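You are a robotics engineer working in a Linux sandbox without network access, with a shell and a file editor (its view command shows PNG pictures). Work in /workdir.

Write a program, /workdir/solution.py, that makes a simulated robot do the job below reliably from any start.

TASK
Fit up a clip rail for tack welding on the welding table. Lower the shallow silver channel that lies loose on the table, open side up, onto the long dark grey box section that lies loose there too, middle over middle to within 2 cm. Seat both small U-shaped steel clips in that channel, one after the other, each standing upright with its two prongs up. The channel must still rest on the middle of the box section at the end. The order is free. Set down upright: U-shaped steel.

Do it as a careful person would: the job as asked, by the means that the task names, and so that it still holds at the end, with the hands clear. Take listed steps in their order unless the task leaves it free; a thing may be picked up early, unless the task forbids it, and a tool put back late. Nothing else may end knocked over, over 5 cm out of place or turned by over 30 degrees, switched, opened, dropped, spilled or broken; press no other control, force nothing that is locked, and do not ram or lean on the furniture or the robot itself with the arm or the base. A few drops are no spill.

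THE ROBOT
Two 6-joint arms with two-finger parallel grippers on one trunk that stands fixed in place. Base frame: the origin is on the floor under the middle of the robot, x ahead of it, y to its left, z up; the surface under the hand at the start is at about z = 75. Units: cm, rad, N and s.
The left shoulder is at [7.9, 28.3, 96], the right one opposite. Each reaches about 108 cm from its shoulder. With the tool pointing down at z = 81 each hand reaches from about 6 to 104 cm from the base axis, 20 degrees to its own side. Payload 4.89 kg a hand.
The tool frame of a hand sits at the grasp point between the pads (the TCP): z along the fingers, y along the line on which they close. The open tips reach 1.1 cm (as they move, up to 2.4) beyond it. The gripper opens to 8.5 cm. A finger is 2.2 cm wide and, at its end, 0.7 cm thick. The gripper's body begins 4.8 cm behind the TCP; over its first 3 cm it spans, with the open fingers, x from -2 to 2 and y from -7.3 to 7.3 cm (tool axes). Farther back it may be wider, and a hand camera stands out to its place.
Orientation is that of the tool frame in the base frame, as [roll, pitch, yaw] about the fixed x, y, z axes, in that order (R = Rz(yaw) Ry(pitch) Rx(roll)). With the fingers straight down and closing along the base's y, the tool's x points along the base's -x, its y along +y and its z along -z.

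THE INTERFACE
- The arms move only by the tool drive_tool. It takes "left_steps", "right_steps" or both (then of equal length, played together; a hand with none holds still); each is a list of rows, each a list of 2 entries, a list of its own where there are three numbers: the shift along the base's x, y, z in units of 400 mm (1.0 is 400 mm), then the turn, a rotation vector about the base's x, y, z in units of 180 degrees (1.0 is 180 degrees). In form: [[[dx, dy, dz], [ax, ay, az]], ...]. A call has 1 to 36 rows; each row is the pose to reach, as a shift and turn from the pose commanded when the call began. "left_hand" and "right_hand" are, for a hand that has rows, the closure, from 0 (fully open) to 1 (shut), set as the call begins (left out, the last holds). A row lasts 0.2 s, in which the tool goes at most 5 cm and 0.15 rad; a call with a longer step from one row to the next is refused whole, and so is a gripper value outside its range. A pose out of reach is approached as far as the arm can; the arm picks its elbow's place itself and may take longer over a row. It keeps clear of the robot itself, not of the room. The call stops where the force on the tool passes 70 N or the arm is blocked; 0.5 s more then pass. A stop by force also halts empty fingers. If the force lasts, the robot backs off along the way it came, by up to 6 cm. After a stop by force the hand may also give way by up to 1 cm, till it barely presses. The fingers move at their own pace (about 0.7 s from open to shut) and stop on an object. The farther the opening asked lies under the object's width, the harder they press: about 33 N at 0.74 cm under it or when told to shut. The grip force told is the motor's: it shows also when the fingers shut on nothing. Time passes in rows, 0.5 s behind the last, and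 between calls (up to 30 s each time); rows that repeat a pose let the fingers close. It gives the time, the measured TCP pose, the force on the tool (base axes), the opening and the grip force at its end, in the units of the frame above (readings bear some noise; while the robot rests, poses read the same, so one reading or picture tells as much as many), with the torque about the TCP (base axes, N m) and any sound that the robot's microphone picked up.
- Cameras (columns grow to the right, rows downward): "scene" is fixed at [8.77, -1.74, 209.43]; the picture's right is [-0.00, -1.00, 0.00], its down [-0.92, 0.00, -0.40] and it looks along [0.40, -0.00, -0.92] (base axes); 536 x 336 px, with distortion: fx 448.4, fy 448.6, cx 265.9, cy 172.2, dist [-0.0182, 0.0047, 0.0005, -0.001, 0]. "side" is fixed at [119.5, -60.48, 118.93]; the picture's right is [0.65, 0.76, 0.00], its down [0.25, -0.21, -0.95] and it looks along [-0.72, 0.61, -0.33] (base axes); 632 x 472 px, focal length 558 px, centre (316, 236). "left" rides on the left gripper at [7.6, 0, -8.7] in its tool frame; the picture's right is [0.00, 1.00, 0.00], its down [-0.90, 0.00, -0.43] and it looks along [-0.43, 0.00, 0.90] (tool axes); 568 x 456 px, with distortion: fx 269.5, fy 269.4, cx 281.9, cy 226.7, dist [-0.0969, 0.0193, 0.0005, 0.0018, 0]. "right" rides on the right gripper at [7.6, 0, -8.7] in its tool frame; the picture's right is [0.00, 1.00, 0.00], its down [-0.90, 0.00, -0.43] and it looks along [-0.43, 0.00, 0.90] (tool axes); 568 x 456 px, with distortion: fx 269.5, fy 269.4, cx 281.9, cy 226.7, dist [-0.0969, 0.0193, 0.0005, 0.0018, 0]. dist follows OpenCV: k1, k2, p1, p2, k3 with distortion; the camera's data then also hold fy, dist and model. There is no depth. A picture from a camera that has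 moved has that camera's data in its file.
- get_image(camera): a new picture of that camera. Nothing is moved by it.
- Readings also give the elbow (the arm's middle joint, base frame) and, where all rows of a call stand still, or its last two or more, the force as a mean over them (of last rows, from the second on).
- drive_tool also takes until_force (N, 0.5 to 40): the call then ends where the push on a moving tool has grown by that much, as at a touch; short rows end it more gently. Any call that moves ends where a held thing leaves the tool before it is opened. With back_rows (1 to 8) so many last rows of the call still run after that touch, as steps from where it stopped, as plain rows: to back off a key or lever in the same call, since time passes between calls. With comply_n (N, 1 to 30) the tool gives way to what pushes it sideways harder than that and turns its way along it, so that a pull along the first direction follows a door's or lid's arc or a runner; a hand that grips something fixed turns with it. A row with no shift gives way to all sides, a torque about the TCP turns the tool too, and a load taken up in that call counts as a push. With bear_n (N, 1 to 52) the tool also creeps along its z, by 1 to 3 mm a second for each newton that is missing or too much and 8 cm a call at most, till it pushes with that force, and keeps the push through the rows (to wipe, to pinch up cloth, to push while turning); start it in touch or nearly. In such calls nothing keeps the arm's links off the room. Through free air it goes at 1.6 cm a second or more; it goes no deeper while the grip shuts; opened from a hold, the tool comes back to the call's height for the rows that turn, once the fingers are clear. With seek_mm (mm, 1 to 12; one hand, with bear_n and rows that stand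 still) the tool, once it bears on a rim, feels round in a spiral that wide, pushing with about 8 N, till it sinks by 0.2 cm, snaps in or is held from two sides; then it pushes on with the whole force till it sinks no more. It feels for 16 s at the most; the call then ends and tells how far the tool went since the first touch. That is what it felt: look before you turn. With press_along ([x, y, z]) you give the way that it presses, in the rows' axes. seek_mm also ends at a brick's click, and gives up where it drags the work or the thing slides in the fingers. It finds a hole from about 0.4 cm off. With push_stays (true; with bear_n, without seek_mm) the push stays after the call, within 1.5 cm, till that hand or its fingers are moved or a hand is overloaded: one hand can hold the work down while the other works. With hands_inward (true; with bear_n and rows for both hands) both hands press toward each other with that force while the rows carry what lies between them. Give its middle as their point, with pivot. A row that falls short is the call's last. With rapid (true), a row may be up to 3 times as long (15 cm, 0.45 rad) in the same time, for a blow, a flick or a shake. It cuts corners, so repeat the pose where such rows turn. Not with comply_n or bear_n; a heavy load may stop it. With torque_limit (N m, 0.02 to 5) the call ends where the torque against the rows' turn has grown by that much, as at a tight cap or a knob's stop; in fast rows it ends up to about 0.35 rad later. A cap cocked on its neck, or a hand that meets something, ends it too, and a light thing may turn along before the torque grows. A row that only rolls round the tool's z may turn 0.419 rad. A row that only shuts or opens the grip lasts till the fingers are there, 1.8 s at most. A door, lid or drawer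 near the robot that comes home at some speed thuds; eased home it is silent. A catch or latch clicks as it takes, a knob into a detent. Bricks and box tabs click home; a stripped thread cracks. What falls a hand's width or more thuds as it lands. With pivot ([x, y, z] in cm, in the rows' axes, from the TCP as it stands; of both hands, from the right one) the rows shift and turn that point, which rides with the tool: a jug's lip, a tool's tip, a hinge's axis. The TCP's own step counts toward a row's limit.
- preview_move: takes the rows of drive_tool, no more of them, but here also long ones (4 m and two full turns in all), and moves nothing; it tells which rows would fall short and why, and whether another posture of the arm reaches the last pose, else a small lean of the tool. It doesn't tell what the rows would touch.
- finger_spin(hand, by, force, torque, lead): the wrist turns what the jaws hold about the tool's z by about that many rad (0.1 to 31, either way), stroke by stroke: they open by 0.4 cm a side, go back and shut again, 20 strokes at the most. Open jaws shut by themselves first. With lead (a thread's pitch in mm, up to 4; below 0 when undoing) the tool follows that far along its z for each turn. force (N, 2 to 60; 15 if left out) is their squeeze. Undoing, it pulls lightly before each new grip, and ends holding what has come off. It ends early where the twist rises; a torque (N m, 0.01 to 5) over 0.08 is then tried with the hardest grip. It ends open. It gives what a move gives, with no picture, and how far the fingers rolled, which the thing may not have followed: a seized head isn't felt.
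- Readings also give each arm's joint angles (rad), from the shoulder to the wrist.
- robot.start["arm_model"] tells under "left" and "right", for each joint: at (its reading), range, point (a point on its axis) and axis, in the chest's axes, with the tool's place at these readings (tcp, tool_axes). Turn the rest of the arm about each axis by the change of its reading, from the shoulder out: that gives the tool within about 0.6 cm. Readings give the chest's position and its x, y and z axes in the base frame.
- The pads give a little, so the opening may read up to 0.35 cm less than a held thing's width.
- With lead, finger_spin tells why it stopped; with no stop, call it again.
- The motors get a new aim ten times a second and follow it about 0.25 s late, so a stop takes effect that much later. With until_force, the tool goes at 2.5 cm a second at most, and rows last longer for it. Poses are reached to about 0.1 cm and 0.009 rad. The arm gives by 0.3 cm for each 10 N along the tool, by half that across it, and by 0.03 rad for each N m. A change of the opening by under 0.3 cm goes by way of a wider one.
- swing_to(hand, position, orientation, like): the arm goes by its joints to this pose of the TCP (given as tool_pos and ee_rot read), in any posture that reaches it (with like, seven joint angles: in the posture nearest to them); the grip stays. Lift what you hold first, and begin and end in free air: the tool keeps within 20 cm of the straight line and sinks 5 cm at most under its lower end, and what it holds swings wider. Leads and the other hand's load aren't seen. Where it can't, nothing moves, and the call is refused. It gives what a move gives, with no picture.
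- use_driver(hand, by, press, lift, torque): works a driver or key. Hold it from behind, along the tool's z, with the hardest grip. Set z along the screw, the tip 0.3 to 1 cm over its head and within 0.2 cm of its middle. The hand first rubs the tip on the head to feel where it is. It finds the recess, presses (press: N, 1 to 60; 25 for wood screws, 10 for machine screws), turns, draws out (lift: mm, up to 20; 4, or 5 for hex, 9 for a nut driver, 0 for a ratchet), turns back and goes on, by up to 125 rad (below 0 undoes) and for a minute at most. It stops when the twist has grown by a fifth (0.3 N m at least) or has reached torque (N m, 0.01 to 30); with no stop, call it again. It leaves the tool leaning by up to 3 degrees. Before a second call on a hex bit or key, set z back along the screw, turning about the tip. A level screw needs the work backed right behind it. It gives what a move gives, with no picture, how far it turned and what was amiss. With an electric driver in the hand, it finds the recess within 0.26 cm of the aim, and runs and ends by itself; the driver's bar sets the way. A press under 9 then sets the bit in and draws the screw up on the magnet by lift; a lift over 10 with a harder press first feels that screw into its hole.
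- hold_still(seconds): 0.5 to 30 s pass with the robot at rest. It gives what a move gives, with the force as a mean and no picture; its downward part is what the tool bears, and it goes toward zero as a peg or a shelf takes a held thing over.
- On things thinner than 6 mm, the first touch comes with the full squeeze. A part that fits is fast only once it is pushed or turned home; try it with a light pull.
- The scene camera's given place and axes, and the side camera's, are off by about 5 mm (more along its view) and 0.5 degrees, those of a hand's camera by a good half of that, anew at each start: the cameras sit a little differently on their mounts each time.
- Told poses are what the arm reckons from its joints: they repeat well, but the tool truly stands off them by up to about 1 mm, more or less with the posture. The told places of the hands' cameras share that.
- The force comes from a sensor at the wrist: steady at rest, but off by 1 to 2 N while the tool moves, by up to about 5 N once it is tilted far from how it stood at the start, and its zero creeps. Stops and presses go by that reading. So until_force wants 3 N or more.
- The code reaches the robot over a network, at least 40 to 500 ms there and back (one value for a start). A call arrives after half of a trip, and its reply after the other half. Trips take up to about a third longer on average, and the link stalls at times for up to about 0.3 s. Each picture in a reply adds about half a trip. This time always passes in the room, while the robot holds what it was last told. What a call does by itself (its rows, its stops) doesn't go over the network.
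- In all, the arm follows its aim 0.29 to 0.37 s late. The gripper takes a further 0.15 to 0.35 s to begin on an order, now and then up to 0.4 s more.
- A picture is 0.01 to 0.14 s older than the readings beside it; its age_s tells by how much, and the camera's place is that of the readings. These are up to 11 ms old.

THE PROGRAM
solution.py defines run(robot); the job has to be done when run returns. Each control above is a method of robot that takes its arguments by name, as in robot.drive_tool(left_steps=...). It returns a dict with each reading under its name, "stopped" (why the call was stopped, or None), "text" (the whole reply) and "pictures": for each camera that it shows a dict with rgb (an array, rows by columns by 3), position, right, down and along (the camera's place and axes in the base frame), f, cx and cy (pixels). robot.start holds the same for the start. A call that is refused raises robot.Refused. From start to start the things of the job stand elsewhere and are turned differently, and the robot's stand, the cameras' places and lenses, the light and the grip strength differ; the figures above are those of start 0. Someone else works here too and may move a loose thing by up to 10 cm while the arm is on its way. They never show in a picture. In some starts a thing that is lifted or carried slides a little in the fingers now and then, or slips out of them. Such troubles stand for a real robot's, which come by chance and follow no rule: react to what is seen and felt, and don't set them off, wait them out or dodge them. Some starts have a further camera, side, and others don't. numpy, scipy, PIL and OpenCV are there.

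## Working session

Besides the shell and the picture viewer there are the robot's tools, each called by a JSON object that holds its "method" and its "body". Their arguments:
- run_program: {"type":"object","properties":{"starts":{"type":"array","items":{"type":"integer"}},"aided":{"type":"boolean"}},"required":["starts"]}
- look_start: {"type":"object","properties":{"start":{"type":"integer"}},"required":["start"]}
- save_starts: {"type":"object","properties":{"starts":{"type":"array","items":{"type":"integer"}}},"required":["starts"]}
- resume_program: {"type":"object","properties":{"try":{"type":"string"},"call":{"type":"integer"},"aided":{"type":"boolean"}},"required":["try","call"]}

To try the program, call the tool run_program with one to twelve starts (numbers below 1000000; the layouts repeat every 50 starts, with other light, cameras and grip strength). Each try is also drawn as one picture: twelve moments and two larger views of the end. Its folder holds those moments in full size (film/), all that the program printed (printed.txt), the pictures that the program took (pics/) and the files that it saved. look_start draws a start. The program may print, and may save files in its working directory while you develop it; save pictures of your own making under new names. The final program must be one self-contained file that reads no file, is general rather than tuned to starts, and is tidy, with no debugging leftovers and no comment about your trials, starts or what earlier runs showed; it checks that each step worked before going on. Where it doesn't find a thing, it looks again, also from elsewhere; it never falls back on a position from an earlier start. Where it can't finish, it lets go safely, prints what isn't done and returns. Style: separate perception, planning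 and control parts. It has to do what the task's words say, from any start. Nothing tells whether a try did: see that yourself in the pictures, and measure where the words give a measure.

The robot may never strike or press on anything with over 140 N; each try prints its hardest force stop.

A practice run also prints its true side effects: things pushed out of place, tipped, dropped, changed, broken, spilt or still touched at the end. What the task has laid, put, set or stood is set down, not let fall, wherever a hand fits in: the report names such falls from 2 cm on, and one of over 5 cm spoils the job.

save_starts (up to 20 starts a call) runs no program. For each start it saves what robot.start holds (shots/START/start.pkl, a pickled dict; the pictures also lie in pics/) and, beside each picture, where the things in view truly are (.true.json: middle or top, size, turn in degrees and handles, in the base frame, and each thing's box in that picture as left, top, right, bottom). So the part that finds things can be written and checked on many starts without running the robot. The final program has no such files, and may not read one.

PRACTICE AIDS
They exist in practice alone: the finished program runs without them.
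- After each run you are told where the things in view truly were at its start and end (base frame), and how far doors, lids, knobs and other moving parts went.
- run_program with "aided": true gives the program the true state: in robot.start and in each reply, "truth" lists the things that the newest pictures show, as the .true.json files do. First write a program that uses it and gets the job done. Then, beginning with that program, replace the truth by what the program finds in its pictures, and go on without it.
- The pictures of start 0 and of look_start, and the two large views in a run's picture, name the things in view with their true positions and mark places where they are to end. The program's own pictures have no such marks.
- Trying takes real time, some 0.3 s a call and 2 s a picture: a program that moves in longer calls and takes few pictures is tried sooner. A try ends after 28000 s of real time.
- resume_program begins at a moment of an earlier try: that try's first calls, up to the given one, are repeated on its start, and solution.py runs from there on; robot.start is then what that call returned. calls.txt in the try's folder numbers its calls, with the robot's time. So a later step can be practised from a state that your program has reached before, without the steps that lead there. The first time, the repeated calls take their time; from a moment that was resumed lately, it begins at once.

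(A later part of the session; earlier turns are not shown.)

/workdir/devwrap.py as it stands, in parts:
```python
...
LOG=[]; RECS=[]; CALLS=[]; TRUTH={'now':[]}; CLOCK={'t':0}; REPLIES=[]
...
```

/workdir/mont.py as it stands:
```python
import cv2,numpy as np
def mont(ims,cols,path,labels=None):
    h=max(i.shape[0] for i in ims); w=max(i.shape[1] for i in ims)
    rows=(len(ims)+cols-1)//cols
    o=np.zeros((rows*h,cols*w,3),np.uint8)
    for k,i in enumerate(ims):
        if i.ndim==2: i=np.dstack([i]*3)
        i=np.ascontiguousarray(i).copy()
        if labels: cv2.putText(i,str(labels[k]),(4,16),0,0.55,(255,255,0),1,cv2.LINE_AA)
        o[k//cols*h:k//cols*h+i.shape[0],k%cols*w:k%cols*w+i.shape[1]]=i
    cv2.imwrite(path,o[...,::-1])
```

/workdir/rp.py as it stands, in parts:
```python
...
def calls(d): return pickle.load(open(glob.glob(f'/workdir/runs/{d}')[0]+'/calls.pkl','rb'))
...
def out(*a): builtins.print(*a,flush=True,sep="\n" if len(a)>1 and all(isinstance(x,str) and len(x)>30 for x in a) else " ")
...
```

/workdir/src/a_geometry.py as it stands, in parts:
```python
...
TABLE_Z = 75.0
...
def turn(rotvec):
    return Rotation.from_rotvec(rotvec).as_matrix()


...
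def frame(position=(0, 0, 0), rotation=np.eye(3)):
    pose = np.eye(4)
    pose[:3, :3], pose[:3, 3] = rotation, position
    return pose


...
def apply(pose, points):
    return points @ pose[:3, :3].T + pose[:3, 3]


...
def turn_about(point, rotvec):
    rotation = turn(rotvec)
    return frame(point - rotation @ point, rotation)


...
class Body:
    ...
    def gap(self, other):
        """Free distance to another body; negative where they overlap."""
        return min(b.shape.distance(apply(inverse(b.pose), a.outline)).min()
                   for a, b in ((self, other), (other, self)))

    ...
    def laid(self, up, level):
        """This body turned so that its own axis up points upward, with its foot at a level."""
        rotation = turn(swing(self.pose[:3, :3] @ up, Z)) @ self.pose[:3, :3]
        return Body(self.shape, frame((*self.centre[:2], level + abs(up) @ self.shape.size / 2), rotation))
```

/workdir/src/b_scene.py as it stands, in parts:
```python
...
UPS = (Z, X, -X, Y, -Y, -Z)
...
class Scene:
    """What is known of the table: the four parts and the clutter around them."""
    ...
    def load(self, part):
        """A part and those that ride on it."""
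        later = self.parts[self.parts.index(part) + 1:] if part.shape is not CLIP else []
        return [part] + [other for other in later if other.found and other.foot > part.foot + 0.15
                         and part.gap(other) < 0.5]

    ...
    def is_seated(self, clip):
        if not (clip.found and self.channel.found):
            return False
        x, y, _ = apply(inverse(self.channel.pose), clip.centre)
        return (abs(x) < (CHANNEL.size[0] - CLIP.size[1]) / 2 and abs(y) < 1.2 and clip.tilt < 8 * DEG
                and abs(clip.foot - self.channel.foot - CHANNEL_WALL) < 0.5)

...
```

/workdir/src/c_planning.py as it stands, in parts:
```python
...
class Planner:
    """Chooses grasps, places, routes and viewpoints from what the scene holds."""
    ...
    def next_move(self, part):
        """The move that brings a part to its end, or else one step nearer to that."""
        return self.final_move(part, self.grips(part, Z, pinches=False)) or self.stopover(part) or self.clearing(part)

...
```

```bash
cd /workdir && export OMP_NUM_THREADS=1 && cat > t_plan.py <<'E'
import sys,multiprocessing as mp,collections
from rp import *
start=pickle.load(open('/workdir/shots/29/start.pkl','rb'))
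def job(d):
    c=calls(d)[-1]; rng=np.random.default_rng(abs(hash(int(d.split('start')[1])))%1000); R=[]
    for trial in range(int(os.environ.get('N',6))):
        sc=Scene(); sc.clutter=c['clutter']
        for p,(pose,f) in zip(sc.parts,c['state']): p.pose,p.found=pose,True
        P=Planner(start,sc); part=sc.clips[1]
        while 1:
            up=UPS[rng.choice(6,p=[.1,.3,.3,.1,.1,.1])]
            pos=apply(sc.box.pose,np.array([rng.uniform(-12,12),rng.choice([-1,1])*rng.uniform(2.5,9),0])) if rng.random()<0.7 else np.array([rng.uniform(42,80),rng.uniform(-35,35),0])
            part.pose=frame(pos); part.pose=part.laid(up if up[2]>-1 else Z,TABLE_Z).pose
            if up[2]<0: part.pose=part.pose@frame(rotation=turn(X*np.pi))
            part.pose=turn_about(part.centre,Z*rng.uniform(-3.2,3.2))@part.pose
            if part.gap(sc.box)>0.05: break
        g=part.gap(sc.box); LOG.clear(); n=None
        for k in range(8):
            m=P.next_move(next(cl for cl in sc.clips[::-1] if not sc.is_seated(cl)))
            if not m: break
            m.part.pose=m.goal
            if all(map(sc.is_seated,sc.clips)): n=k+1; break
        R.append((tuple(up.astype(int).tolist()),n,d,trial,round(g,1),pos.round(),list(LOG)))
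    return R
if __name__=='__main__':
    ds=[os.path.basename(d) for p in sys.argv[1:] for d in sorted(glob.glob(f'/workdir/runs/{p}*')) if os.path.exists(d+'/calls.pkl')]
    with mp.Pool(2) as Pl: R=sum(Pl.map(job,ds,1),[])
    out(sorted(collections.Counter((r[0],r[1] or 0) for r in R).items()))
    for r in R:
        if not r[1] or r[1]>4: out(r[:6]); [out('    ',l[:170]) for l in r[6][:4]]
E
time python3 t_plan.py 012 014 015_start2 015_start3 019
```

```text
[(((-1, 0, 0), 0), 10), (((-1, 0, 0), 1), 19), (((-1, 0, 0), 2), 14), (((-1, 0, 0), 3), 2), (((0, -1, 0), 0), 4), (((0, -1, 0), 1), 5), (((0, -1, 0), 2), 3), (((0, 0, -1), 0), 13), (((0, 0, 1), 0), 5), (((0, 0, 1), 1), 17), (((0, 1, 0), 0), 3), (((0, 1, 0), 1), 6), (((0, 1, 0), 2), 3), (((1, 0, 0), 0), 11), (((1, 0, 0), 1), 10), (((1, 0, 0), 2), 7)]
((1, 0, 0), None, '012_start12', 0, np.float64(30.9), array([ 49., -22.,   0.]))
        0.0 MOVE clip right spot w 4.4 cost 0.0 from [ 49.2 -22.4  75.9] to [ 54.  -22.   75.9] up [ 1. -0.  0.] ang [  0.  -0. -55.] [ -0.  -0. -55.] 0.4s
        0.0 MOVE clip right spot w 4.4 cost 0.0 from [ 54.  -22.   75.9] to [ 56.  -26.   75.9] up [1. 0. 0.] ang [ -0.   0. -55.] [ -0.  -0. -55.] 0.5s
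        0.0 MOVE clip right spot w 4.4 cost 0.0 from [ 56.  -26.   75.9] to [ 54.  -30.   75.9] up [1. 0. 0.] ang [ -0.   0. -55.] [ -0.  -0. -55.] 0.5s
        0.0 MOVE clip right spot w 4.4 cost 0.0 from [ 54.  -30.   75.9] to [ 58.  -32.   75.9] up [1. 0. 0.] ang [  0.   0. -55.] [ -0.  -0. -55.] 0.4s
((1, 0, 0), None, '012_start12', 1, np.float64(3.4), array([ 92., -14.,  77.]))
        0.0 MOVE clip right spot w 4.4 cost 1.6 from [ 92.2 -14.   75.9] to [ 96.  -16.   77.1] up [ 0. -0. -1.] ang [ -1. -30.  -2.] [ 60.  -2. -92.] 1.2s
        0.0 MOVE clip right spot w 4.4 cost 1.0 from [ 96.  -16.   77.1] to [ 98.  -20.   77.1] up [ 0. -0. -1.] ang [30. -1. 88.] [ 20. -22.  43.] 1.1s
        0.0 MOVE clip right spot w 4.4 cost 0.5 from [ 98.  -20.   77.1] to [ 96.  -24.   77.1] up [ 0. -0. -1.] ang [ 10. -11.  43.] [ 10. -11.  43.] 1.1s
        0.0 MOVE clip right spot w 4.4 cost 0.5 from [ 96.  -24.   77.1] to [ 94.  -28.   77.1] up [ 0. -0. -1.] ang [ 10. -11.  43.] [ 10. -11.  43.] 1.1s
((-1, 0, 0), None, '012_start12', 2, np.float64(0.3), array([ 79., -14.,  77.]))
        0.0 MOVE clip right spot w 4.4 cost 0.0 from [ 78.5 -14.1  75.9] to [ 66.  -14.   75.9] up [-1.  0.  0.] ang [  0.  -0. -17.] [  0.   0. -17.] 0.6s
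        0.0 MOVE clip right spot w 4.4 cost 0.0 from [ 66.  -14.   75.9] to [ 64.  -18.   75.9] up [-1.  0.  0.] ang [  0.  -0. -17.] [  0.   0. -17.] 0.9s
        0.0 MOVE clip right spot w 4.4 cost 0.0 from [ 64.  -18.   75.9] to [ 66.  -22.   75.9] up [-1.  0.  0.] ang [  0.  -0. -17.] [  0.   0. -17.] 0.8s
        0.0 MOVE clip right spot w 4.4 cost 0.0 from [ 66.  -22.   75.9] to [ 68.  -26.   75.9] up [-1.  0.  0.] ang [ -0.  -0. -17.] [  0.   0. -17.] 0.7s
((-1, 0, 0), None, '012_start12', 3, np.float64(27.9), array([ 52., -22.,   0.]))
        0.0 MOVE clip right spot w 4.4 cost 0.0 from [ 51.8 -21.8  75.9] to [ 56.  -22.   75.9] up [-1. -0.  0.] ang [ 0. -0. 63.] [-0.  0. 63.] 0.5s
        0.0 MOVE clip right spot w 4.4 cost 0.0 from [ 56.  -22.   75.9] to [ 54.  -18.   75.9] up [-1.  0.  0.] ang [-0. -0. 63.] [-0.  0. 63.] 0.5s
        0.0 MOVE clip right spot w 4.4 cost 0.0 from [ 54.  -18.   75.9] to [ 56.  -14.   75.9] up [-1.  0.  0.] ang [-0.  0. 63.] [-0.  0. 63.] 0.5s
        0.0 MOVE clip right spot w 4.4 cost 0.0 from [ 56.  -14.   75.9] to [ 54.  -10.   75.9] up [-1.  0.  0.] ang [-0. -0. 63.] [-0.  0. 63.] 0.6s
((0, 0, -1), None, '012_start12', 4, np.float64(9.6), array([ 75., -30.,   0.]))
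        0.0 MOVE clip right spot w 4.4 cost 0.0 from [ 75.4 -30.5  77.1] to [ 72.  -28.   77.1] up [-0.  0. -1.] ang [  0.  -0. -20.] [  0.  -0. -20.] 2.2s
        0.0 MOVE clip right spot w 4.4 cost 0.0 from [ 72.  -28.   77.1] to [ 70.  -32.   77.1] up [-0.  0. -1.] ang [  0.  -0. -20.] [  0.  -0. -20.] 2.1s
        0.0 MOVE clip right spot w 4.4 cost 0.0 from [ 70.  -32.   77.1] to [ 66.  -30.   77.1] up [-0.  0. -1.] ang [  0.  -0. -20.] [  0.  -0. -20.] 1.8s
        0.0 MOVE clip right spot w 4.4 cost 0.0 from [ 66.  -30.   77.1] to [ 62.  -32.   77.1] up [-0.  0. -1.] ang [  0.  -0. -20.] [  0.  -0. -20.] 1.6s
((-1, 0, 0), None, '012_start12', 5, np.float64(22.6), array([ 58., -20.,   0.]))
        0.0 MOVE clip right spot w 4.4 cost 0.0 from [ 57.5 -19.6  75.9] to [ 54.  -22.   75.9] up [-1. -0.  0.] ang [  0.  -0. -73.] [ -0.  -0. -73.] 0.5s
        0.0 MOVE clip right spot w 4.4 cost 0.0 from [ 54.  -22.   75.9] to [ 56.  -26.   75.9] up [-1.  0.  0.] ang [ -0.  -0. -73.] [ -0.  -0. -73.] 0.5s
        0.0 MOVE clip right spot w 4.4 cost 0.0 from [ 56.  -26.   75.9] to [ 54.  -30.   75.9] up [-1.  0.  0.] ang [  0.   0. -73.] [ -0.  -0. -73.] 0.5s
        0.0 MOVE clip right spot w 4.4 cost 0.0 from [ 54.  -30.   75.9] to [ 58.  -32.   75.9] up [-1.  0.  0.] ang [  0.   0. -73.] [ -0.  -0. -73.] 0.5s
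((0, -1, 0), None, '012_start13', 0, np.float64(6.6), array([ 73., -17.,   0.]))
        0.0 MOVE clip right spot w 1.8 cost 2.3 from [ 72.8 -16.7  77.2] to [ 78.  -20.   77.2] up [ 0. -1.  0.] ang [  0.  -0. -65.] [  0.   0. -65.] 1.2s
        0.0 MOVE clip right spot w 1.8 cost 2.3 from [ 78.  -20.   77.2] to [ 80.  -24.   77.2] up [ 0. -1.  0.] ang [ -0.   0. -65.] [  0.   0. -65.] 1.2s
        0.0 MOVE clip right spot w 1.8 cost 2.3 from [ 80.  -24.   77.2] to [ 78.  -28.   77.2] up [ 0. -1.  0.] ang [ -0.  -0. -65.] [  0.   0. -65.] 1.1s
        0.0 MOVE clip right spot w 1.8 cost 2.3 from [ 78.  -28.   77.2] to [ 74.  -30.   77.2] up [ 0. -1.  0.] ang [ -0.  -0. -65.] [  0.   0. -65.] 1.1s
((0, 0, -1), None, '012_start13', 1, np.float64(4.8), array([ 50., -14.,  77.]))
        0.0 MOVE clip right spot w 1.8 cost 2.3 from [ 49.5 -14.2  77.1] to [56.  -4.  77.1] up [-0.  0. -1.] ang [ 0. -0. 12.] [ 0. -0. 12.] 2.0s
        0.0 MOVE clip left spot w 4.4 cost 0.0 from [56.  -4.  77.1] to [58.   0.  77.1] up [ 0.  0. -1.] ang [ -0.   0. -78.] [ -0.   0. -78.] 2.0s
        0.0 MOVE clip left spot w 4.4 cost 0.0 from [58.   0.  77.1] to [56.   4.  77.1] up [-0.  0. -1.] ang [ -0.   0. -78.] [ -0.   0. -78.] 1.9s
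        0.0 MOVE clip left spot w 4.4 cost 0.0 from [56.   4.  77.1] to [58.   0.  77.1] up [-0.  0. -1.] ang [ -0.   0. -78.] [ -0.   0. -78.] 1.8s
((0, -1, 0), None, '012_start13', 2, np.float64(4.7), array([57., -7., 77.]))
        0.0 MOVE clip right spot w 1.8 cost 2.3 from [56.9 -6.7 77.2] to [56.  -2.  77.2] up [-0. -1.  0.] ang [ 0. -0. 57.] [-0.  0. 57.] 1.3s
        0.0 MOVE clip right spot w 1.8 cost 2.3 from [56.  -2.  77.2] to [60.   0.  77.2] up [-0. -1.  0.] ang [-0. -0. 57.] [-0.  0. 57.] 1.0s
        0.0 MOVE clip right spot w 1.8 cost 2.3 from [60.   0.  77.2] to [56.  -2.  77.2] up [-0. -1.  0.] ang [ 0. -0. 57.] [-0.  0. 57.] 1.2s
        0.0 MOVE clip right spot w 1.8 cost 2.3 from [56.  -2.  77.2] to [60.   0.  77.2] up [-0. -1.  0.] ang [ 0. -0. 57.] [-0.  0. 57.] 1.0s
((0, 0, -1), None, '012_start13', 3, np.float64(4.7), array([ 74., -12.,  77.]))
        0.0 MOVE clip right spot w 4.4 cost 1.7 from [ 74.5 -11.6  77.1] to [ 80.  -18.   77.1] up [-0.  0. -1.] ang [0. 0. 8.] [0. 0. 8.] 1.9s
        0.0 MOVE clip right spot w 4.4 cost 0.0 from [ 80.  -18.   77.1] to [ 84.  -16.   77.1] up [ 0.  0. -1.] ang [0. 0. 8.] [0. 0. 8.] 2.0s
        0.0 MOVE clip right spot w 4.4 cost 0.0 from [ 84.  -16.   77.1] to [ 80.  -18.   77.1] up [-0.  0. -1.] ang [0. 0. 8.] [0. 0. 8.] 1.9s
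        0.0 MOVE clip right spot w 4.4 cost 0.0 from [ 80.  -18.   77.1] to [ 84.  -16.   77.1] up [ 0.  0. -1.] ang [0. 0. 8.] [0. 0. 8.] 2.0s
((-1, 0, 0), None, '012_start13', 4, np.float64(3.8), array([ 46., -19.,   0.]))
        0.0 MOVE clip right spot w 4.4 cost 0.0 from [ 46.5 -19.4  75.9] to [ 56.  -32.   75.9] up [-1.  0.  0.] ang [ 0. -0. 18.] [-0.  0. 18.] 0.8s
        0.0 MOVE clip right spot w 4.4 cost 0.0 from [ 56.  -32.   75.9] to [ 70.  -32.   75.9] up [-1. -0.  0.] ang [ 0. -0. 18.] [-0.  0. 18.] 0.8s
        0.0 MOVE clip right spot w 4.4 cost 0.0 from [ 70.  -32.   75.9] to [ 72.  -28.   75.9] up [-1.  0.  0.] ang [ 0. -0. 18.] [-0.  0. 18.] 0.8s
        0.0 MOVE clip right spot w 4.4 cost 0.0 from [ 72.  -28.   75.9] to [ 70.  -32.   75.9] up [-1.  0.  0.] ang [-0. -0. 18.] [-0.  0. 18.] 0.8s
((0, 1, 0), None, '012_start13', 5, np.float64(3.5), array([ 70., -14.,  77.]))
        0.0 MOVE clip right spot w 1.8 cost 2.3 from [ 70.3 -14.1  77.2] to [ 78.  -20.   77.2] up [0. 1. 0.] ang [ 0. -0. 24.] [ 0. -0. 69.] 1.0s
        0.0 MOVE clip right spot w 1.8 cost 2.3 from [ 78.  -20.   77.2] to [ 82.  -18.   77.2] up [0. 1. 0.] ang [-0.  0. 69.] [ 0. -0. 69.] 1.2s
        0.0 MOVE clip right spot w 1.8 cost 2.3 from [ 82.  -18.   77.2] to [ 84.  -14.   77.2] up [0. 1. 0.] ang [-0.  0. 69.] [ 0. -0. 69.] 1.0s
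        0.0 MOVE clip right spot w 1.8 cost 2.3 from [ 84.  -14.   77.2] to [ 86.  -10.   77.2] up [0. 1. 0.] ang [-0.  0. 69.] [ 0. -0. 69.] 1.0s
((0, -1, 0), None, '012_start14', 0, np.float64(2.6), array([78., -5., 77.]))
        0.0 MOVE clip right spot w 1.8 cost 2.3 from [78.3 -5.2 77.2] to [82.  -8.  77.2] up [ 0. -1.  0.] ang [  0.  -0. -72.] [ -0.  -0. -72.] 1.2s
        0.0 MOVE clip right spot w 1.8 cost 2.3 from [82.  -8.  77.2] to [ 84.  -12.   77.2] up [ 0. -1.  0.] ang [  0.   0. -72.] [ -0.  -0. -72.] 1.1s
        0.0 MOVE clip right spot w 1.8 cost 2.3 from [ 84.  -12.   77.2] to [ 86.  -16.   77.2] up [-0. -1.  0.] ang [  0.   0. -72.] [ -0.  -0. -72.] 1.0s
        0.0 MOVE clip right spot w 1.8 cost 2.3 from [ 86.  -16.   77.2] to [ 88.  -20.   77.2] up [-0. -1.  0.] ang [  0.   0. -72.] [ -0.  -0. -72.] 0.9s
((0, 1, 0), None, '012_start14', 1, np.float64(10.2), array([60.,  5.,  0.]))
        0.0 MOVE clip left spot w 1.8 cost 2.3 from [59.8  5.1 77.2] to [56.   8.  77.2] up [0. 1. 0.] ang [ 0. -0.  0.] [-0.  0.  0.] 1.2s
        0.0 MOVE clip left spot w 1.8 cost 2.3 from [56.   8.  77.2] to [58.  12.  77.2] up [0. 1. 0.] ang [-0.  0.  0.] [-0.  0.  0.] 1.1s
        0.0 MOVE clip left spot w 1.8 cost 2.3 from [58.  12.  77.2] to [60.  16.  77.2] up [0. 1. 0.] ang [-0.  0.  0.] [-0.  0.  0.] 1.1s
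        0.0 MOVE clip left spot w 1.8 cost 2.3 from [60.  16.  77.2] to [62.  20.  77.2] up [-0.  1.  0.] ang [ 0. -0.  0.] [-0.  0.  0.] 1.1s
((0, 0, 1), None, '012_start14', 2, np.float64(1.3), array([68.,  0., 77.]))
        0.0 MOVE clip left spot w 1.8 cost 5.1 from [67.9  0.4 77.1] to [58.   6.  77.2] up [ 0.  1. -0.] ang [-30.  -1. -87.] [ 60.   3. -87.] 1.7s
        0.0 MOVE clip left spot w 1.8 cost 2.3 from [58.   6.  77.2] to [56.   2.  77.2] up [ 0.  1. -0.] ang [  0.   0. -87.] [  0.   0. -87.] 1.3s
        0.0 MOVE clip left spot w 1.8 cost 2.3 from [56.   2.  77.2] to [54.  -2.  77.2] up [ 0.  1. -0.] ang [  0.   0. -87.] [  0.   0. -87.] 1.3s
        0.0 MOVE clip left spot w 1.8 cost 2.3 from [54.  -2.  77.2] to [56.   2.  77.2] up [ 0.  1. -0.] ang [  0.   0. -87.] [  0.   0. -87.] 1.3s
((1, 0, 0), None, '012_start14', 3, np.float64(1.0), array([70.,  6., 77.]))
((0, -1, 0), None, '012_start14', 4, np.float64(3.8), array([ 59., -14.,  77.]))
        0.0 MOVE clip right spot w 1.8 cost 2.3 from [ 58.8 -14.2  77.2] to [54.  -2.  77.2] up [-0. -1.  0.] ang [ 0. -0. 85.] [ 0. -0. 85.] 1.3s
        0.0 MOVE clip right spot w 1.8 cost 2.3 from [54.  -2.  77.2] to [56.   2.  77.2] up [ 0. -1.  0.] ang [-0. -0. 85.] [ 0. -0. 85.] 1.3s
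        0.0 MOVE clip right spot w 1.8 cost 2.3 from [56.   2.  77.2] to [54.  -2.  77.2] up [ 0. -1.  0.] ang [-0. -0. 85.] [ 0. -0. 85.] 1.3s
        0.0 MOVE clip right spot w 1.8 cost 2.3 from [54.  -2.  77.2] to [56.   2.  77.2] up [ 0. -1.  0.] ang [-0. -0. 85.] [ 0. -0. 85.] 1.3s
((0, 1, 0), None, '012_start14', 5, np.float64(19.8), array([55., 18.,  0.]))
        0.0 MOVE clip left spot w 1.8 cost 2.3 from [55.1 17.8 77.2] to [58.  14.  77.2] up [0. 1. 0.] ang [  0.  -0. -33.] [ -0.  -0. -78.] 0.8s
        0.0 MOVE clip left spot w 1.8 cost 2.3 from [58.  14.  77.2] to [56.  10.  77.2] up [0. 1. 0.] ang [ -0.  -0. -78.] [ -0.  -0. -78.] 1.1s
        0.0 MOVE clip left spot w 1.8 cost 2.3 from [56.  10.  77.2] to [54.   6.  77.2] up [0. 1. 0.] ang [ -0.  -0. -78.] [ -0.  -0. -78.] 1.1s
        0.0 MOVE clip left spot w 1.8 cost 2.3 from [54.   6.  77.2] to [56.   2.  77.2] up [0. 1. 0.] ang [ -0.  -0. -78.] [ -0.  -0. -78.] 1.1s
((-1, 0, 0), None, '012_start16', 0, np.float64(2.0), array([68., -5., 77.]))
        0.0 MOVE clip right spot w 4.4 cost 0.0 from [ 65.7 -10.5  77.1] to [ 62.  -14.   77.1] up [0. 0. 1.] ang [  0.  -0. -68.] [  0.  -0. -68.] 1.4s
((-1, 0, 0), None, '012_start17', 0, np.float64(0.4), array([76.,  4., 77.]))
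((1, 0, 0), None, '012_start17', 1, np.float64(26.4), array([55., 34.,  0.]))
        0.0 MOVE clip left spot w 4.4 cost 0.0 from [55.3 34.4 75.9] to [56.  30.  75.9] up [ 1. -0.  0.] ang [ 0. -0. 24.] [ 0. -0. 24.] 0.4s
        0.0 MOVE clip left spot w 4.4 cost 0.0 from [56.  30.  75.9] to [60.  32.  75.9] up [1. 0. 0.] ang [-0. -0. 24.] [ 0. -0. 24.] 0.4s
        0.0 MOVE clip left spot w 4.4 cost 0.0 from [60.  32.  75.9] to [56.  30.  75.9] up [1. 0. 0.] ang [-0. -0. 24.] [ 0. -0. 24.] 0.4s
        0.0 MOVE clip left spot w 4.4 cost 0.0 from [56.  30.  75.9] to [60.  32.  75.9] up [1. 0. 0.] ang [-0.  0. 24.] [ 0. -0. 24.] 0.4s
((1, 0, 0), None, '012_start17', 2, np.float64(1.3), array([65., -2., 77.]))
((0, 0, 1), None, '012_start17', 3, np.float64(0.6), array([ 66., -14.,  77.]))
        0.0 MOVE clip right spot w 1.8 cost 3.9 from [ 66.2 -13.7  77.1] to [ 62.  -14.   77.2] up [-0.  1. -0.] ang [-22. -20. -47.] [ 60.  -2. -92.] 2.2s
        0.0 MOVE clip right spot w 1.8 cost 2.3 from [ 62.  -14.   77.2] to [ 60.  -10.   77.2] up [-0.  1. -0.] ang [-0.  0. 88.] [-0.  0. 88.] 1.3s
        0.0 MOVE clip right spot w 1.8 cost 2.3 from [ 60.  -10.   77.2] to [58.  -6.  77.2] up [-0.  1. -0.] ang [-0.  0. 88.] [-0.  0. 88.] 1.2s
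        0.0 MOVE clip right spot w 1.8 cost 2.3 from [58.  -6.  77.2] to [56.  -2.  77.2] up [-0.  1. -0.] ang [-0.  0. 88.] [-0.  0. 88.] 0.9s
((-1, 0, 0), None, '012_start17', 4, np.float64(14.8), array([61., 24.,  0.]))
        0.0 MOVE clip left spot w 4.4 cost 0.0 from [60.6 23.9 75.9] to [62.  20.  75.9] up [-1.  0.  0.] ang [  0.  -0. -56.] [  0.   0. -56.] 0.5s
        0.0 MOVE clip left spot w 4.4 cost 0.0 from [62.  20.  75.9] to [60.  16.  75.9] up [-1.  0.  0.] ang [  0.   0. -56.] [  0.   0. -56.] 0.6s
        0.0 MOVE clip left spot w 4.4 cost 0.0 from [60.  16.  75.9] to [58.  12.  75.9] up [-1.  0.  0.] ang [  0.   0. -56.] [  0.   0. -56.] 0.6s
        0.0 MOVE clip left spot w 4.4 cost 0.0 from [58.  12.  75.9] to [56.   8.  75.9] up [-1.  0.  0.] ang [ -0.   0. -56.] [  0.   0. -56.] 0.6s
((0, 0, 1), None, '012_start17', 5, np.float64(2.4), array([78., -9., 77.]))
        0.0 MOVE clip right spot w 1.8 cost 5.1 from [77.6 -8.8 77.1] to [84.  -4.  77.2] up [ 0.  1. -0.] ang [ 18. -24.  36.] [-49. -35. 126.] 2.0s
        0.0 MOVE clip right spot w 1.8 cost 2.3 from [84.  -4.  77.2] to [86.  -8.  77.2] up [ 0.  1. -0.] ang [ -0.   0. -54.] [ -0.   0. -54.] 1.3s
        0.0 MOVE clip right spot w 1.8 cost 2.3 from [86.  -8.  77.2] to [84.  -4.  77.2] up [ 0.  1. -0.] ang [ -0.   0. -54.] [ -0.   0. -54.] 1.3s
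        0.0 MOVE clip right spot w 1.8 cost 2.3 from [84.  -4.  77.2] to [86.  -8.  77.2] up [ 0.  1. -0.] ang [ -0.   0. -54.] [ -0.   0. -54.] 1.3s
((0, 0, -1), None, '014_start19', 1, np.float64(2.8), array([ 58., -22.,  77.]))
        0.0 MOVE clip right spot w 4.4 cost 1.6 from [ 58.3 -22.1  77.1] to [ 62.  -20.   77.1] up [-0.  0. -1.] ang [-31.  32.  44.] [-31.  32.  44.] 2.8s
        0.0 MOVE clip right spot w 4.4 cost 0.0 from [ 62.  -20.   77.1] to [ 64.  -16.   77.1] up [-0.  0. -1.] ang [-0. -0. 44.] [-0. -0. 44.] 2.8s
        0.0 MOVE clip right spot w 4.4 cost 0.0 from [ 64.  -16.   77.1] to [ 66.  -12.   77.1] up [-0.  0. -1.] ang [-0. -0. 44.] [-0. -0. 44.] 2.8s
        0.0 MOVE clip right spot w 4.4 cost 0.0 from [ 66.  -12.   77.1] to [64.  -8.  77.1] up [-0.  0. -1.] ang [-0. -0. 44.] [-0. -0. 44.] 2.5s
((1, 0, 0), None, '014_start21', 3, np.float64(0.3), array([65., -1., 77.]))
        0.0 MOVE clip left spot w 4.4 cost 0.0 from [48.8 -0.6 81.4] to [54.  -8.  77.1] up [0. 0. 1.] ang [  0.   0. -75.] [  0.   0. -75.] 1.5s
((1, 0, 0), None, '014_start22', 0, np.float64(0.5), array([ 60., -25.,  77.]))
        0.0 MOVE clip left spot w 4.4 cost 0.0 from [ 69.  -13.2  81.4] to [64.  -6.  77.1] up [-0.  0.  1.] ang [ -0.   0. -61.] [ -0.   0. -61.] 1.4s
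((1, 0, 0), None, '014_start23', 2, np.float64(0.3), array([56.,  8., 77.]))
        0.0 MOVE clip left spot w 4.4 cost 0.0 from [58.8 15.7 81.4] to [66.  10.  77.1] up [-0. -0.  1.] ang [  0.   0. -59.] [  0.   0. -59.] 1.6s
((1, 0, 0), None, '014_start24', 0, np.float64(1.2), array([ 78., -13.,  77.]))
        0.0 MOVE clip left spot w 4.4 cost 0.0 from [73.8 -8.  81.4] to [66.  -4.  77.1] up [-0.  0.  1.] ang [  0.   0. -28.] [  0.   0. -28.] 1.4s
((0, 0, -1), None, '014_start25', 0, np.float64(5.7), array([ 47., -19.,   0.]))
        0.0 MOVE clip right spot w 4.4 cost 0.0 from [ 46.6 -19.2  77.1] to [ 54.  -18.   77.1] up [-0.  0. -1.] ang [ 0. -0. 98.] [ 0. -0. 98.] 2.6s
        0.0 MOVE clip right spot w 4.4 cost 0.0 from [ 54.  -18.   77.1] to [ 58.  -16.   77.1] up [-0.  0. -1.] ang [ 0. -0. 98.] [ 0. -0. 98.] 2.8s
        0.0 MOVE clip right spot w 4.4 cost 0.0 from [ 58.  -16.   77.1] to [ 62.  -14.   77.1] up [-0.  0. -1.] ang [ 0. -0. 98.] [ 0. -0. 98.] 2.8s
        0.0 MOVE clip right spot w 4.4 cost 0.0 from [ 62.  -14.   77.1] to [ 64.  -10.   77.1] up [-0.  0. -1.] ang [ 0. -0. 98.] [ 0. -0. 98.] 2.8s
((1, 0, 0), None, '014_start25', 1, np.float64(2.1), array([51.,  5., 77.]))
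        0.0 MOVE clip left spot w 4.4 cost 0.0 from [52.1 -3.5 81.4] to [60.  -8.  77.1] up [0. 0. 1.] ang [ -0.  -0. -43.] [ -0.  -0. -43.] 1.6s
((-1, 0, 0), None, '014_start25', 4, np.float64(0.6), array([ 53., -11.,  77.]))
        0.0 MOVE clip left spot w 4.4 cost 0.0 from [52.1 -3.5 81.4] to [62.  -6.  77.1] up [0. 0. 1.] ang [ -0.  -0. -43.] [ -0.  -0. -43.] 1.6s
((0, 0, -1), None, '014_start26', 3, np.float64(24.2), array([77., 32.,  0.]))
        0.0 MOVE clip left spot w 4.4 cost 0.0 from [77.4 31.5 77.1] to [74.  28.  77.1] up [-0.  0. -1.] ang [ 0.  0. 55.] [ 0.  0. 55.] 1.4s
        0.0 MOVE clip left spot w 4.4 cost 0.0 from [74.  28.  77.1] to [70.  30.  77.1] up [-0.  0. -1.] ang [ 0.  0. 55.] [ 0.  0. 55.] 1.4s
        0.0 MOVE clip left spot w 4.4 cost 0.0 from [70.  30.  77.1] to [66.  32.  77.1] up [ 0.  0. -1.] ang [ 0.  0. 55.] [ 0.  0. 55.] 1.4s
        0.0 MOVE clip left spot w 4.4 cost 0.0 from [66.  32.  77.1] to [62.  30.  77.1] up [ 0.  0. -1.] ang [ 0.  0. 55.] [ 0.  0. 55.] 1.4s
((-1, 0, 0), None, '015_start29', 3, np.float64(1.6), array([76., -3., 77.]))
        0.0 MOVE clip left spot w 4.4 cost 0.0 from [84.7  4.5 81.4] to [76.   8.  77.1] up [-0.  0.  1.] ang [  0.   0. -18.] [  0.   0. -18.] 1.3s
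((0, 0, 1), None, '015_start29', 4, np.float64(0.5), array([91., 10., 77.]))
        0.0 MOVE clip left spot w 4.4 cost 0.0 from [84.7  4.5 81.4] to [76.   6.  77.1] up [-0.  0.  1.] ang [  0.   0. -18.] [  0.   0. -18.] 2.0s
((1, 0, 0), None, '015_start30', 1, np.float64(1.9), array([69., -8., 77.]))
        0.0 MOVE clip right spot w 4.4 cost 0.0 from [74.1 -0.5 81.4] to [64.   2.  77.1] up [-0.  0.  1.] ang [0. 0. 6.] [0. 0. 6.] 1.5s
((0, 0, -1), None, '015_start30', 4, np.float64(4.2), array([83.,  4., 77.]))
        0.0 MOVE clip left spot w 4.4 cost 0.0 from [82.5  3.7 77.1] to [84.   8.  77.1] up [-0.  0. -1.] ang [-0. -0. 49.] [ 0. -0. 94.] 2.1s
        0.0 MOVE clip left spot w 4.4 cost 0.0 from [84.   8.  77.1] to [86.  12.  77.1] up [-0.  0. -1.] ang [  0.  -0. -86.] [  0.  -0. -86.] 2.5s
        0.0 MOVE clip left spot w 4.4 cost 0.0 from [86.  12.  77.1] to [84.   8.  77.1] up [-0.  0. -1.] ang [  0.  -0. -86.] [  0.  -0. -86.] 2.2s
        0.0 MOVE clip left spot w 4.4 cost 0.0 from [84.   8.  77.1] to [86.  12.  77.1] up [-0.  0. -1.] ang [  0.  -0. -86.] [  0.  -0. -86.] 2.4s
((0, 0, -1), None, '015_start31', 0, np.float64(3.2), array([74., 11., 77.]))
        0.0 MOVE clip left spot w 4.4 cost 0.0 from [74.3 11.3 77.1] to [80.  12.  77.1] up [-0.  0. -1.] ang [ 0.  0. 11.] [ 0.  0. 11.] 2.8s
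        0.0 MOVE clip left spot w 4.4 cost 0.0 from [80.  12.  77.1] to [82.  16.  77.1] up [-0.  0. -1.] ang [ 0.  0. 11.] [ 0.  0. 11.] 2.8s
        0.0 MOVE clip left spot w 4.4 cost 0.0 from [82.  16.  77.1] to [84.  20.  77.1] up [-0.  0. -1.] ang [ 0.  0. 11.] [ 0.  0. 11.] 2.5s
        0.0 MOVE clip left spot w 4.4 cost 0.0 from [84.  20.  77.1] to [82.  24.  77.1] up [-0.  0. -1.] ang [ 0.  0. 11.] [ 0.  0. 11.] 2.3s
((0, 0, -1), None, '015_start31', 2, np.float64(9.2), array([50., -5.,  0.]))
        0.0 MOVE clip right spot w 4.4 cost 0.0 from [50.  -5.3 77.1] to [54.  -6.  77.1] up [ 0.  0. -1.] ang [ 0.  0. 35.] [ 0.  0. 35.] 2.7s
        0.0 MOVE clip right spot w 4.4 cost 0.0 from [54.  -6.  77.1] to [ 56.  -10.   77.1] up [ 0.  0. -1.] ang [ 0.  0. 35.] [ 0.  0. 35.] 3.0s
        0.0 MOVE clip right spot w 4.4 cost 0.0 from [ 56.  -10.   77.1] to [54.  -6.  77.1] up [ 0.  0. -1.] ang [ 0.  0. 35.] [ 0.  0. 35.] 2.7s
        0.0 MOVE clip right spot w 4.4 cost 0.0 from [54.  -6.  77.1] to [ 56.  -10.   77.1] up [ 0.  0. -1.] ang [ 0.  0. 35.] [ 0.  0. 35.] 2.9s
((-1, 0, 0), None, '019_start29', 3, np.float64(1.6), array([76., -3., 77.]))
        0.0 MOVE clip left spot w 4.4 cost 0.0 from [85.1  4.4 81.4] to [76.   8.  77.1] up [ 0. -0.  1.] ang [ -0.  -0. -17.] [ -0.  -0. -17.] 1.4s
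((0, 0, 1), None, '019_start29', 4, np.float64(0.5), array([91., 10., 77.]))
        0.0 MOVE clip left spot w 4.4 cost 0.0 from [85.1  4.4 81.4] to [76.   6.  77.1] up [ 0. -0.  1.] ang [ -0.  -0. -17.] [ -0.  -0. -17.] 1.9s
((0, 0, -1), None, '019_start60', 1, np.float64(2.0), array([ 57., -13.,   0.]))
        0.0 MOVE clip right spot w 1.8 cost 2.3 from [ 56.9 -12.6  77.1] to [ 54.  -16.   77.1] up [ 0.  0. -1.] ang [  0.  -0. -24.] [-0.  0. 21.] 2.7s
        0.0 MOVE clip right spot w 4.4 cost 0.0 from [ 54.  -16.   77.1] to [ 54.  -22.   77.1] up [ 0.  0. -1.] ang [  0.  -0. -69.] [  0.  -0. -69.] 2.9s
        0.0 MOVE clip right spot w 4.4 cost 0.0 from [ 54.  -22.   77.1] to [ 56.  -26.   77.1] up [ 0.  0. -1.] ang [  0.  -0. -69.] [  0.  -0. -24.] 2.7s
        0.0 MOVE clip right spot w 4.4 cost 0.0 from [ 56.  -26.   77.1] to [ 54.  -30.   77.1] up [ 0.  0. -1.] ang [  0.  -0. -24.] [  0.  -0. -24.] 2.8s
((0, 0, -1), None, '019_start60', 5, np.float64(0.1), array([65.,  2.,  0.]))
        0.0 MOVE clip right spot w 1.8 cost 4.6 from [65.3  1.8 77.1] to [70.   4.  77.1] up [ 0.  0. -1.] ang [ 34.  29. -50.] [ 34.  29. -50.] 2.2s
        0.0 MOVE clip right spot w 4.4 cost 0.0 from [70.   4.  77.1] to [74.   2.  77.1] up [ 0.  0. -1.] ang [ 0.  0. 40.] [ 0.  0. 40.] 2.5s
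        0.0 MOVE clip right spot w 4.4 cost 0.0 from [74.   2.  77.1] to [78.   0.  77.1] up [-0.  0. -1.] ang [ 0.  0. 40.] [ 0.  0. 40.] 2.5s
        0.0 MOVE clip right spot w 4.4 cost 0.0 from [78.   0.  77.1] to [74.  -2.  77.1] up [-0.  0. -1.] ang [ 0.  0. 40.] [ 0.  0. 40.] 2.0s
((0, 0, -1), None, '019_start71', 0, np.float64(0.7), array([45.,  3., 77.]))
        0.0 MOVE clip left spot w 1.8 cost 2.3 from [44.5  3.4 77.1] to [54.  14.  77.1] up [ 0.  0. -1.] ang [  0.  -0. -19.] [ -0.  -0. -19.] 2.5s
        0.0 MOVE clip left spot w 4.4 cost 0.0 from [54.  14.  77.1] to [56.  18.  77.1] up [-0.  0. -1.] ang [ 0.  0. 71.] [ 0.  0. 71.] 2.9s
        0.0 MOVE clip left spot w 4.4 cost 0.0 from [56.  18.  77.1] to [58.  22.  77.1] up [-0.  0. -1.] ang [ 0.  0. 71.] [ 0.  0. 71.] 2.7s
        0.0 MOVE clip left spot w 4.4 cost 0.0 from [58.  22.  77.1] to [60.  26.  77.1] up [-0.  0. -1.] ang [ 0.  0. 71.] [ 0.  0. 71.] 1.8s
((0, 0, -1), None, '019_start71', 2, np.float64(2.3), array([51.,  7., 77.]))
        0.0 MOVE clip left spot w 1.8 cost 2.3 from [50.6  7.1 77.1] to [54.  12.  77.1] up [-0.  0. -1.] ang [  0.  -0. -83.] [  0.   0. -38.] 2.7s
        0.0 MOVE clip left spot w 4.4 cost 0.0 from [54.  12.  77.1] to [56.  16.  77.1] up [-0.  0. -1.] ang [-0. -0. 52.] [-0. -0. 52.] 2.7s
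        0.0 MOVE clip left spot w 4.4 cost 0.0 from [56.  16.  77.1] to [58.  20.  77.1] up [-0.  0. -1.] ang [-0. -0. 52.] [-0. -0. 52.] 2.8s
        0.0 MOVE clip left spot w 4.4 cost 0.0 from [58.  20.  77.1] to [60.  24.  77.1] up [-0.  0. -1.] ang [-0. -0. 52.] [-0. -0. 52.] 2.2s
real	3m41.714s
user	7m12.871s
sys	0m0.782s
```

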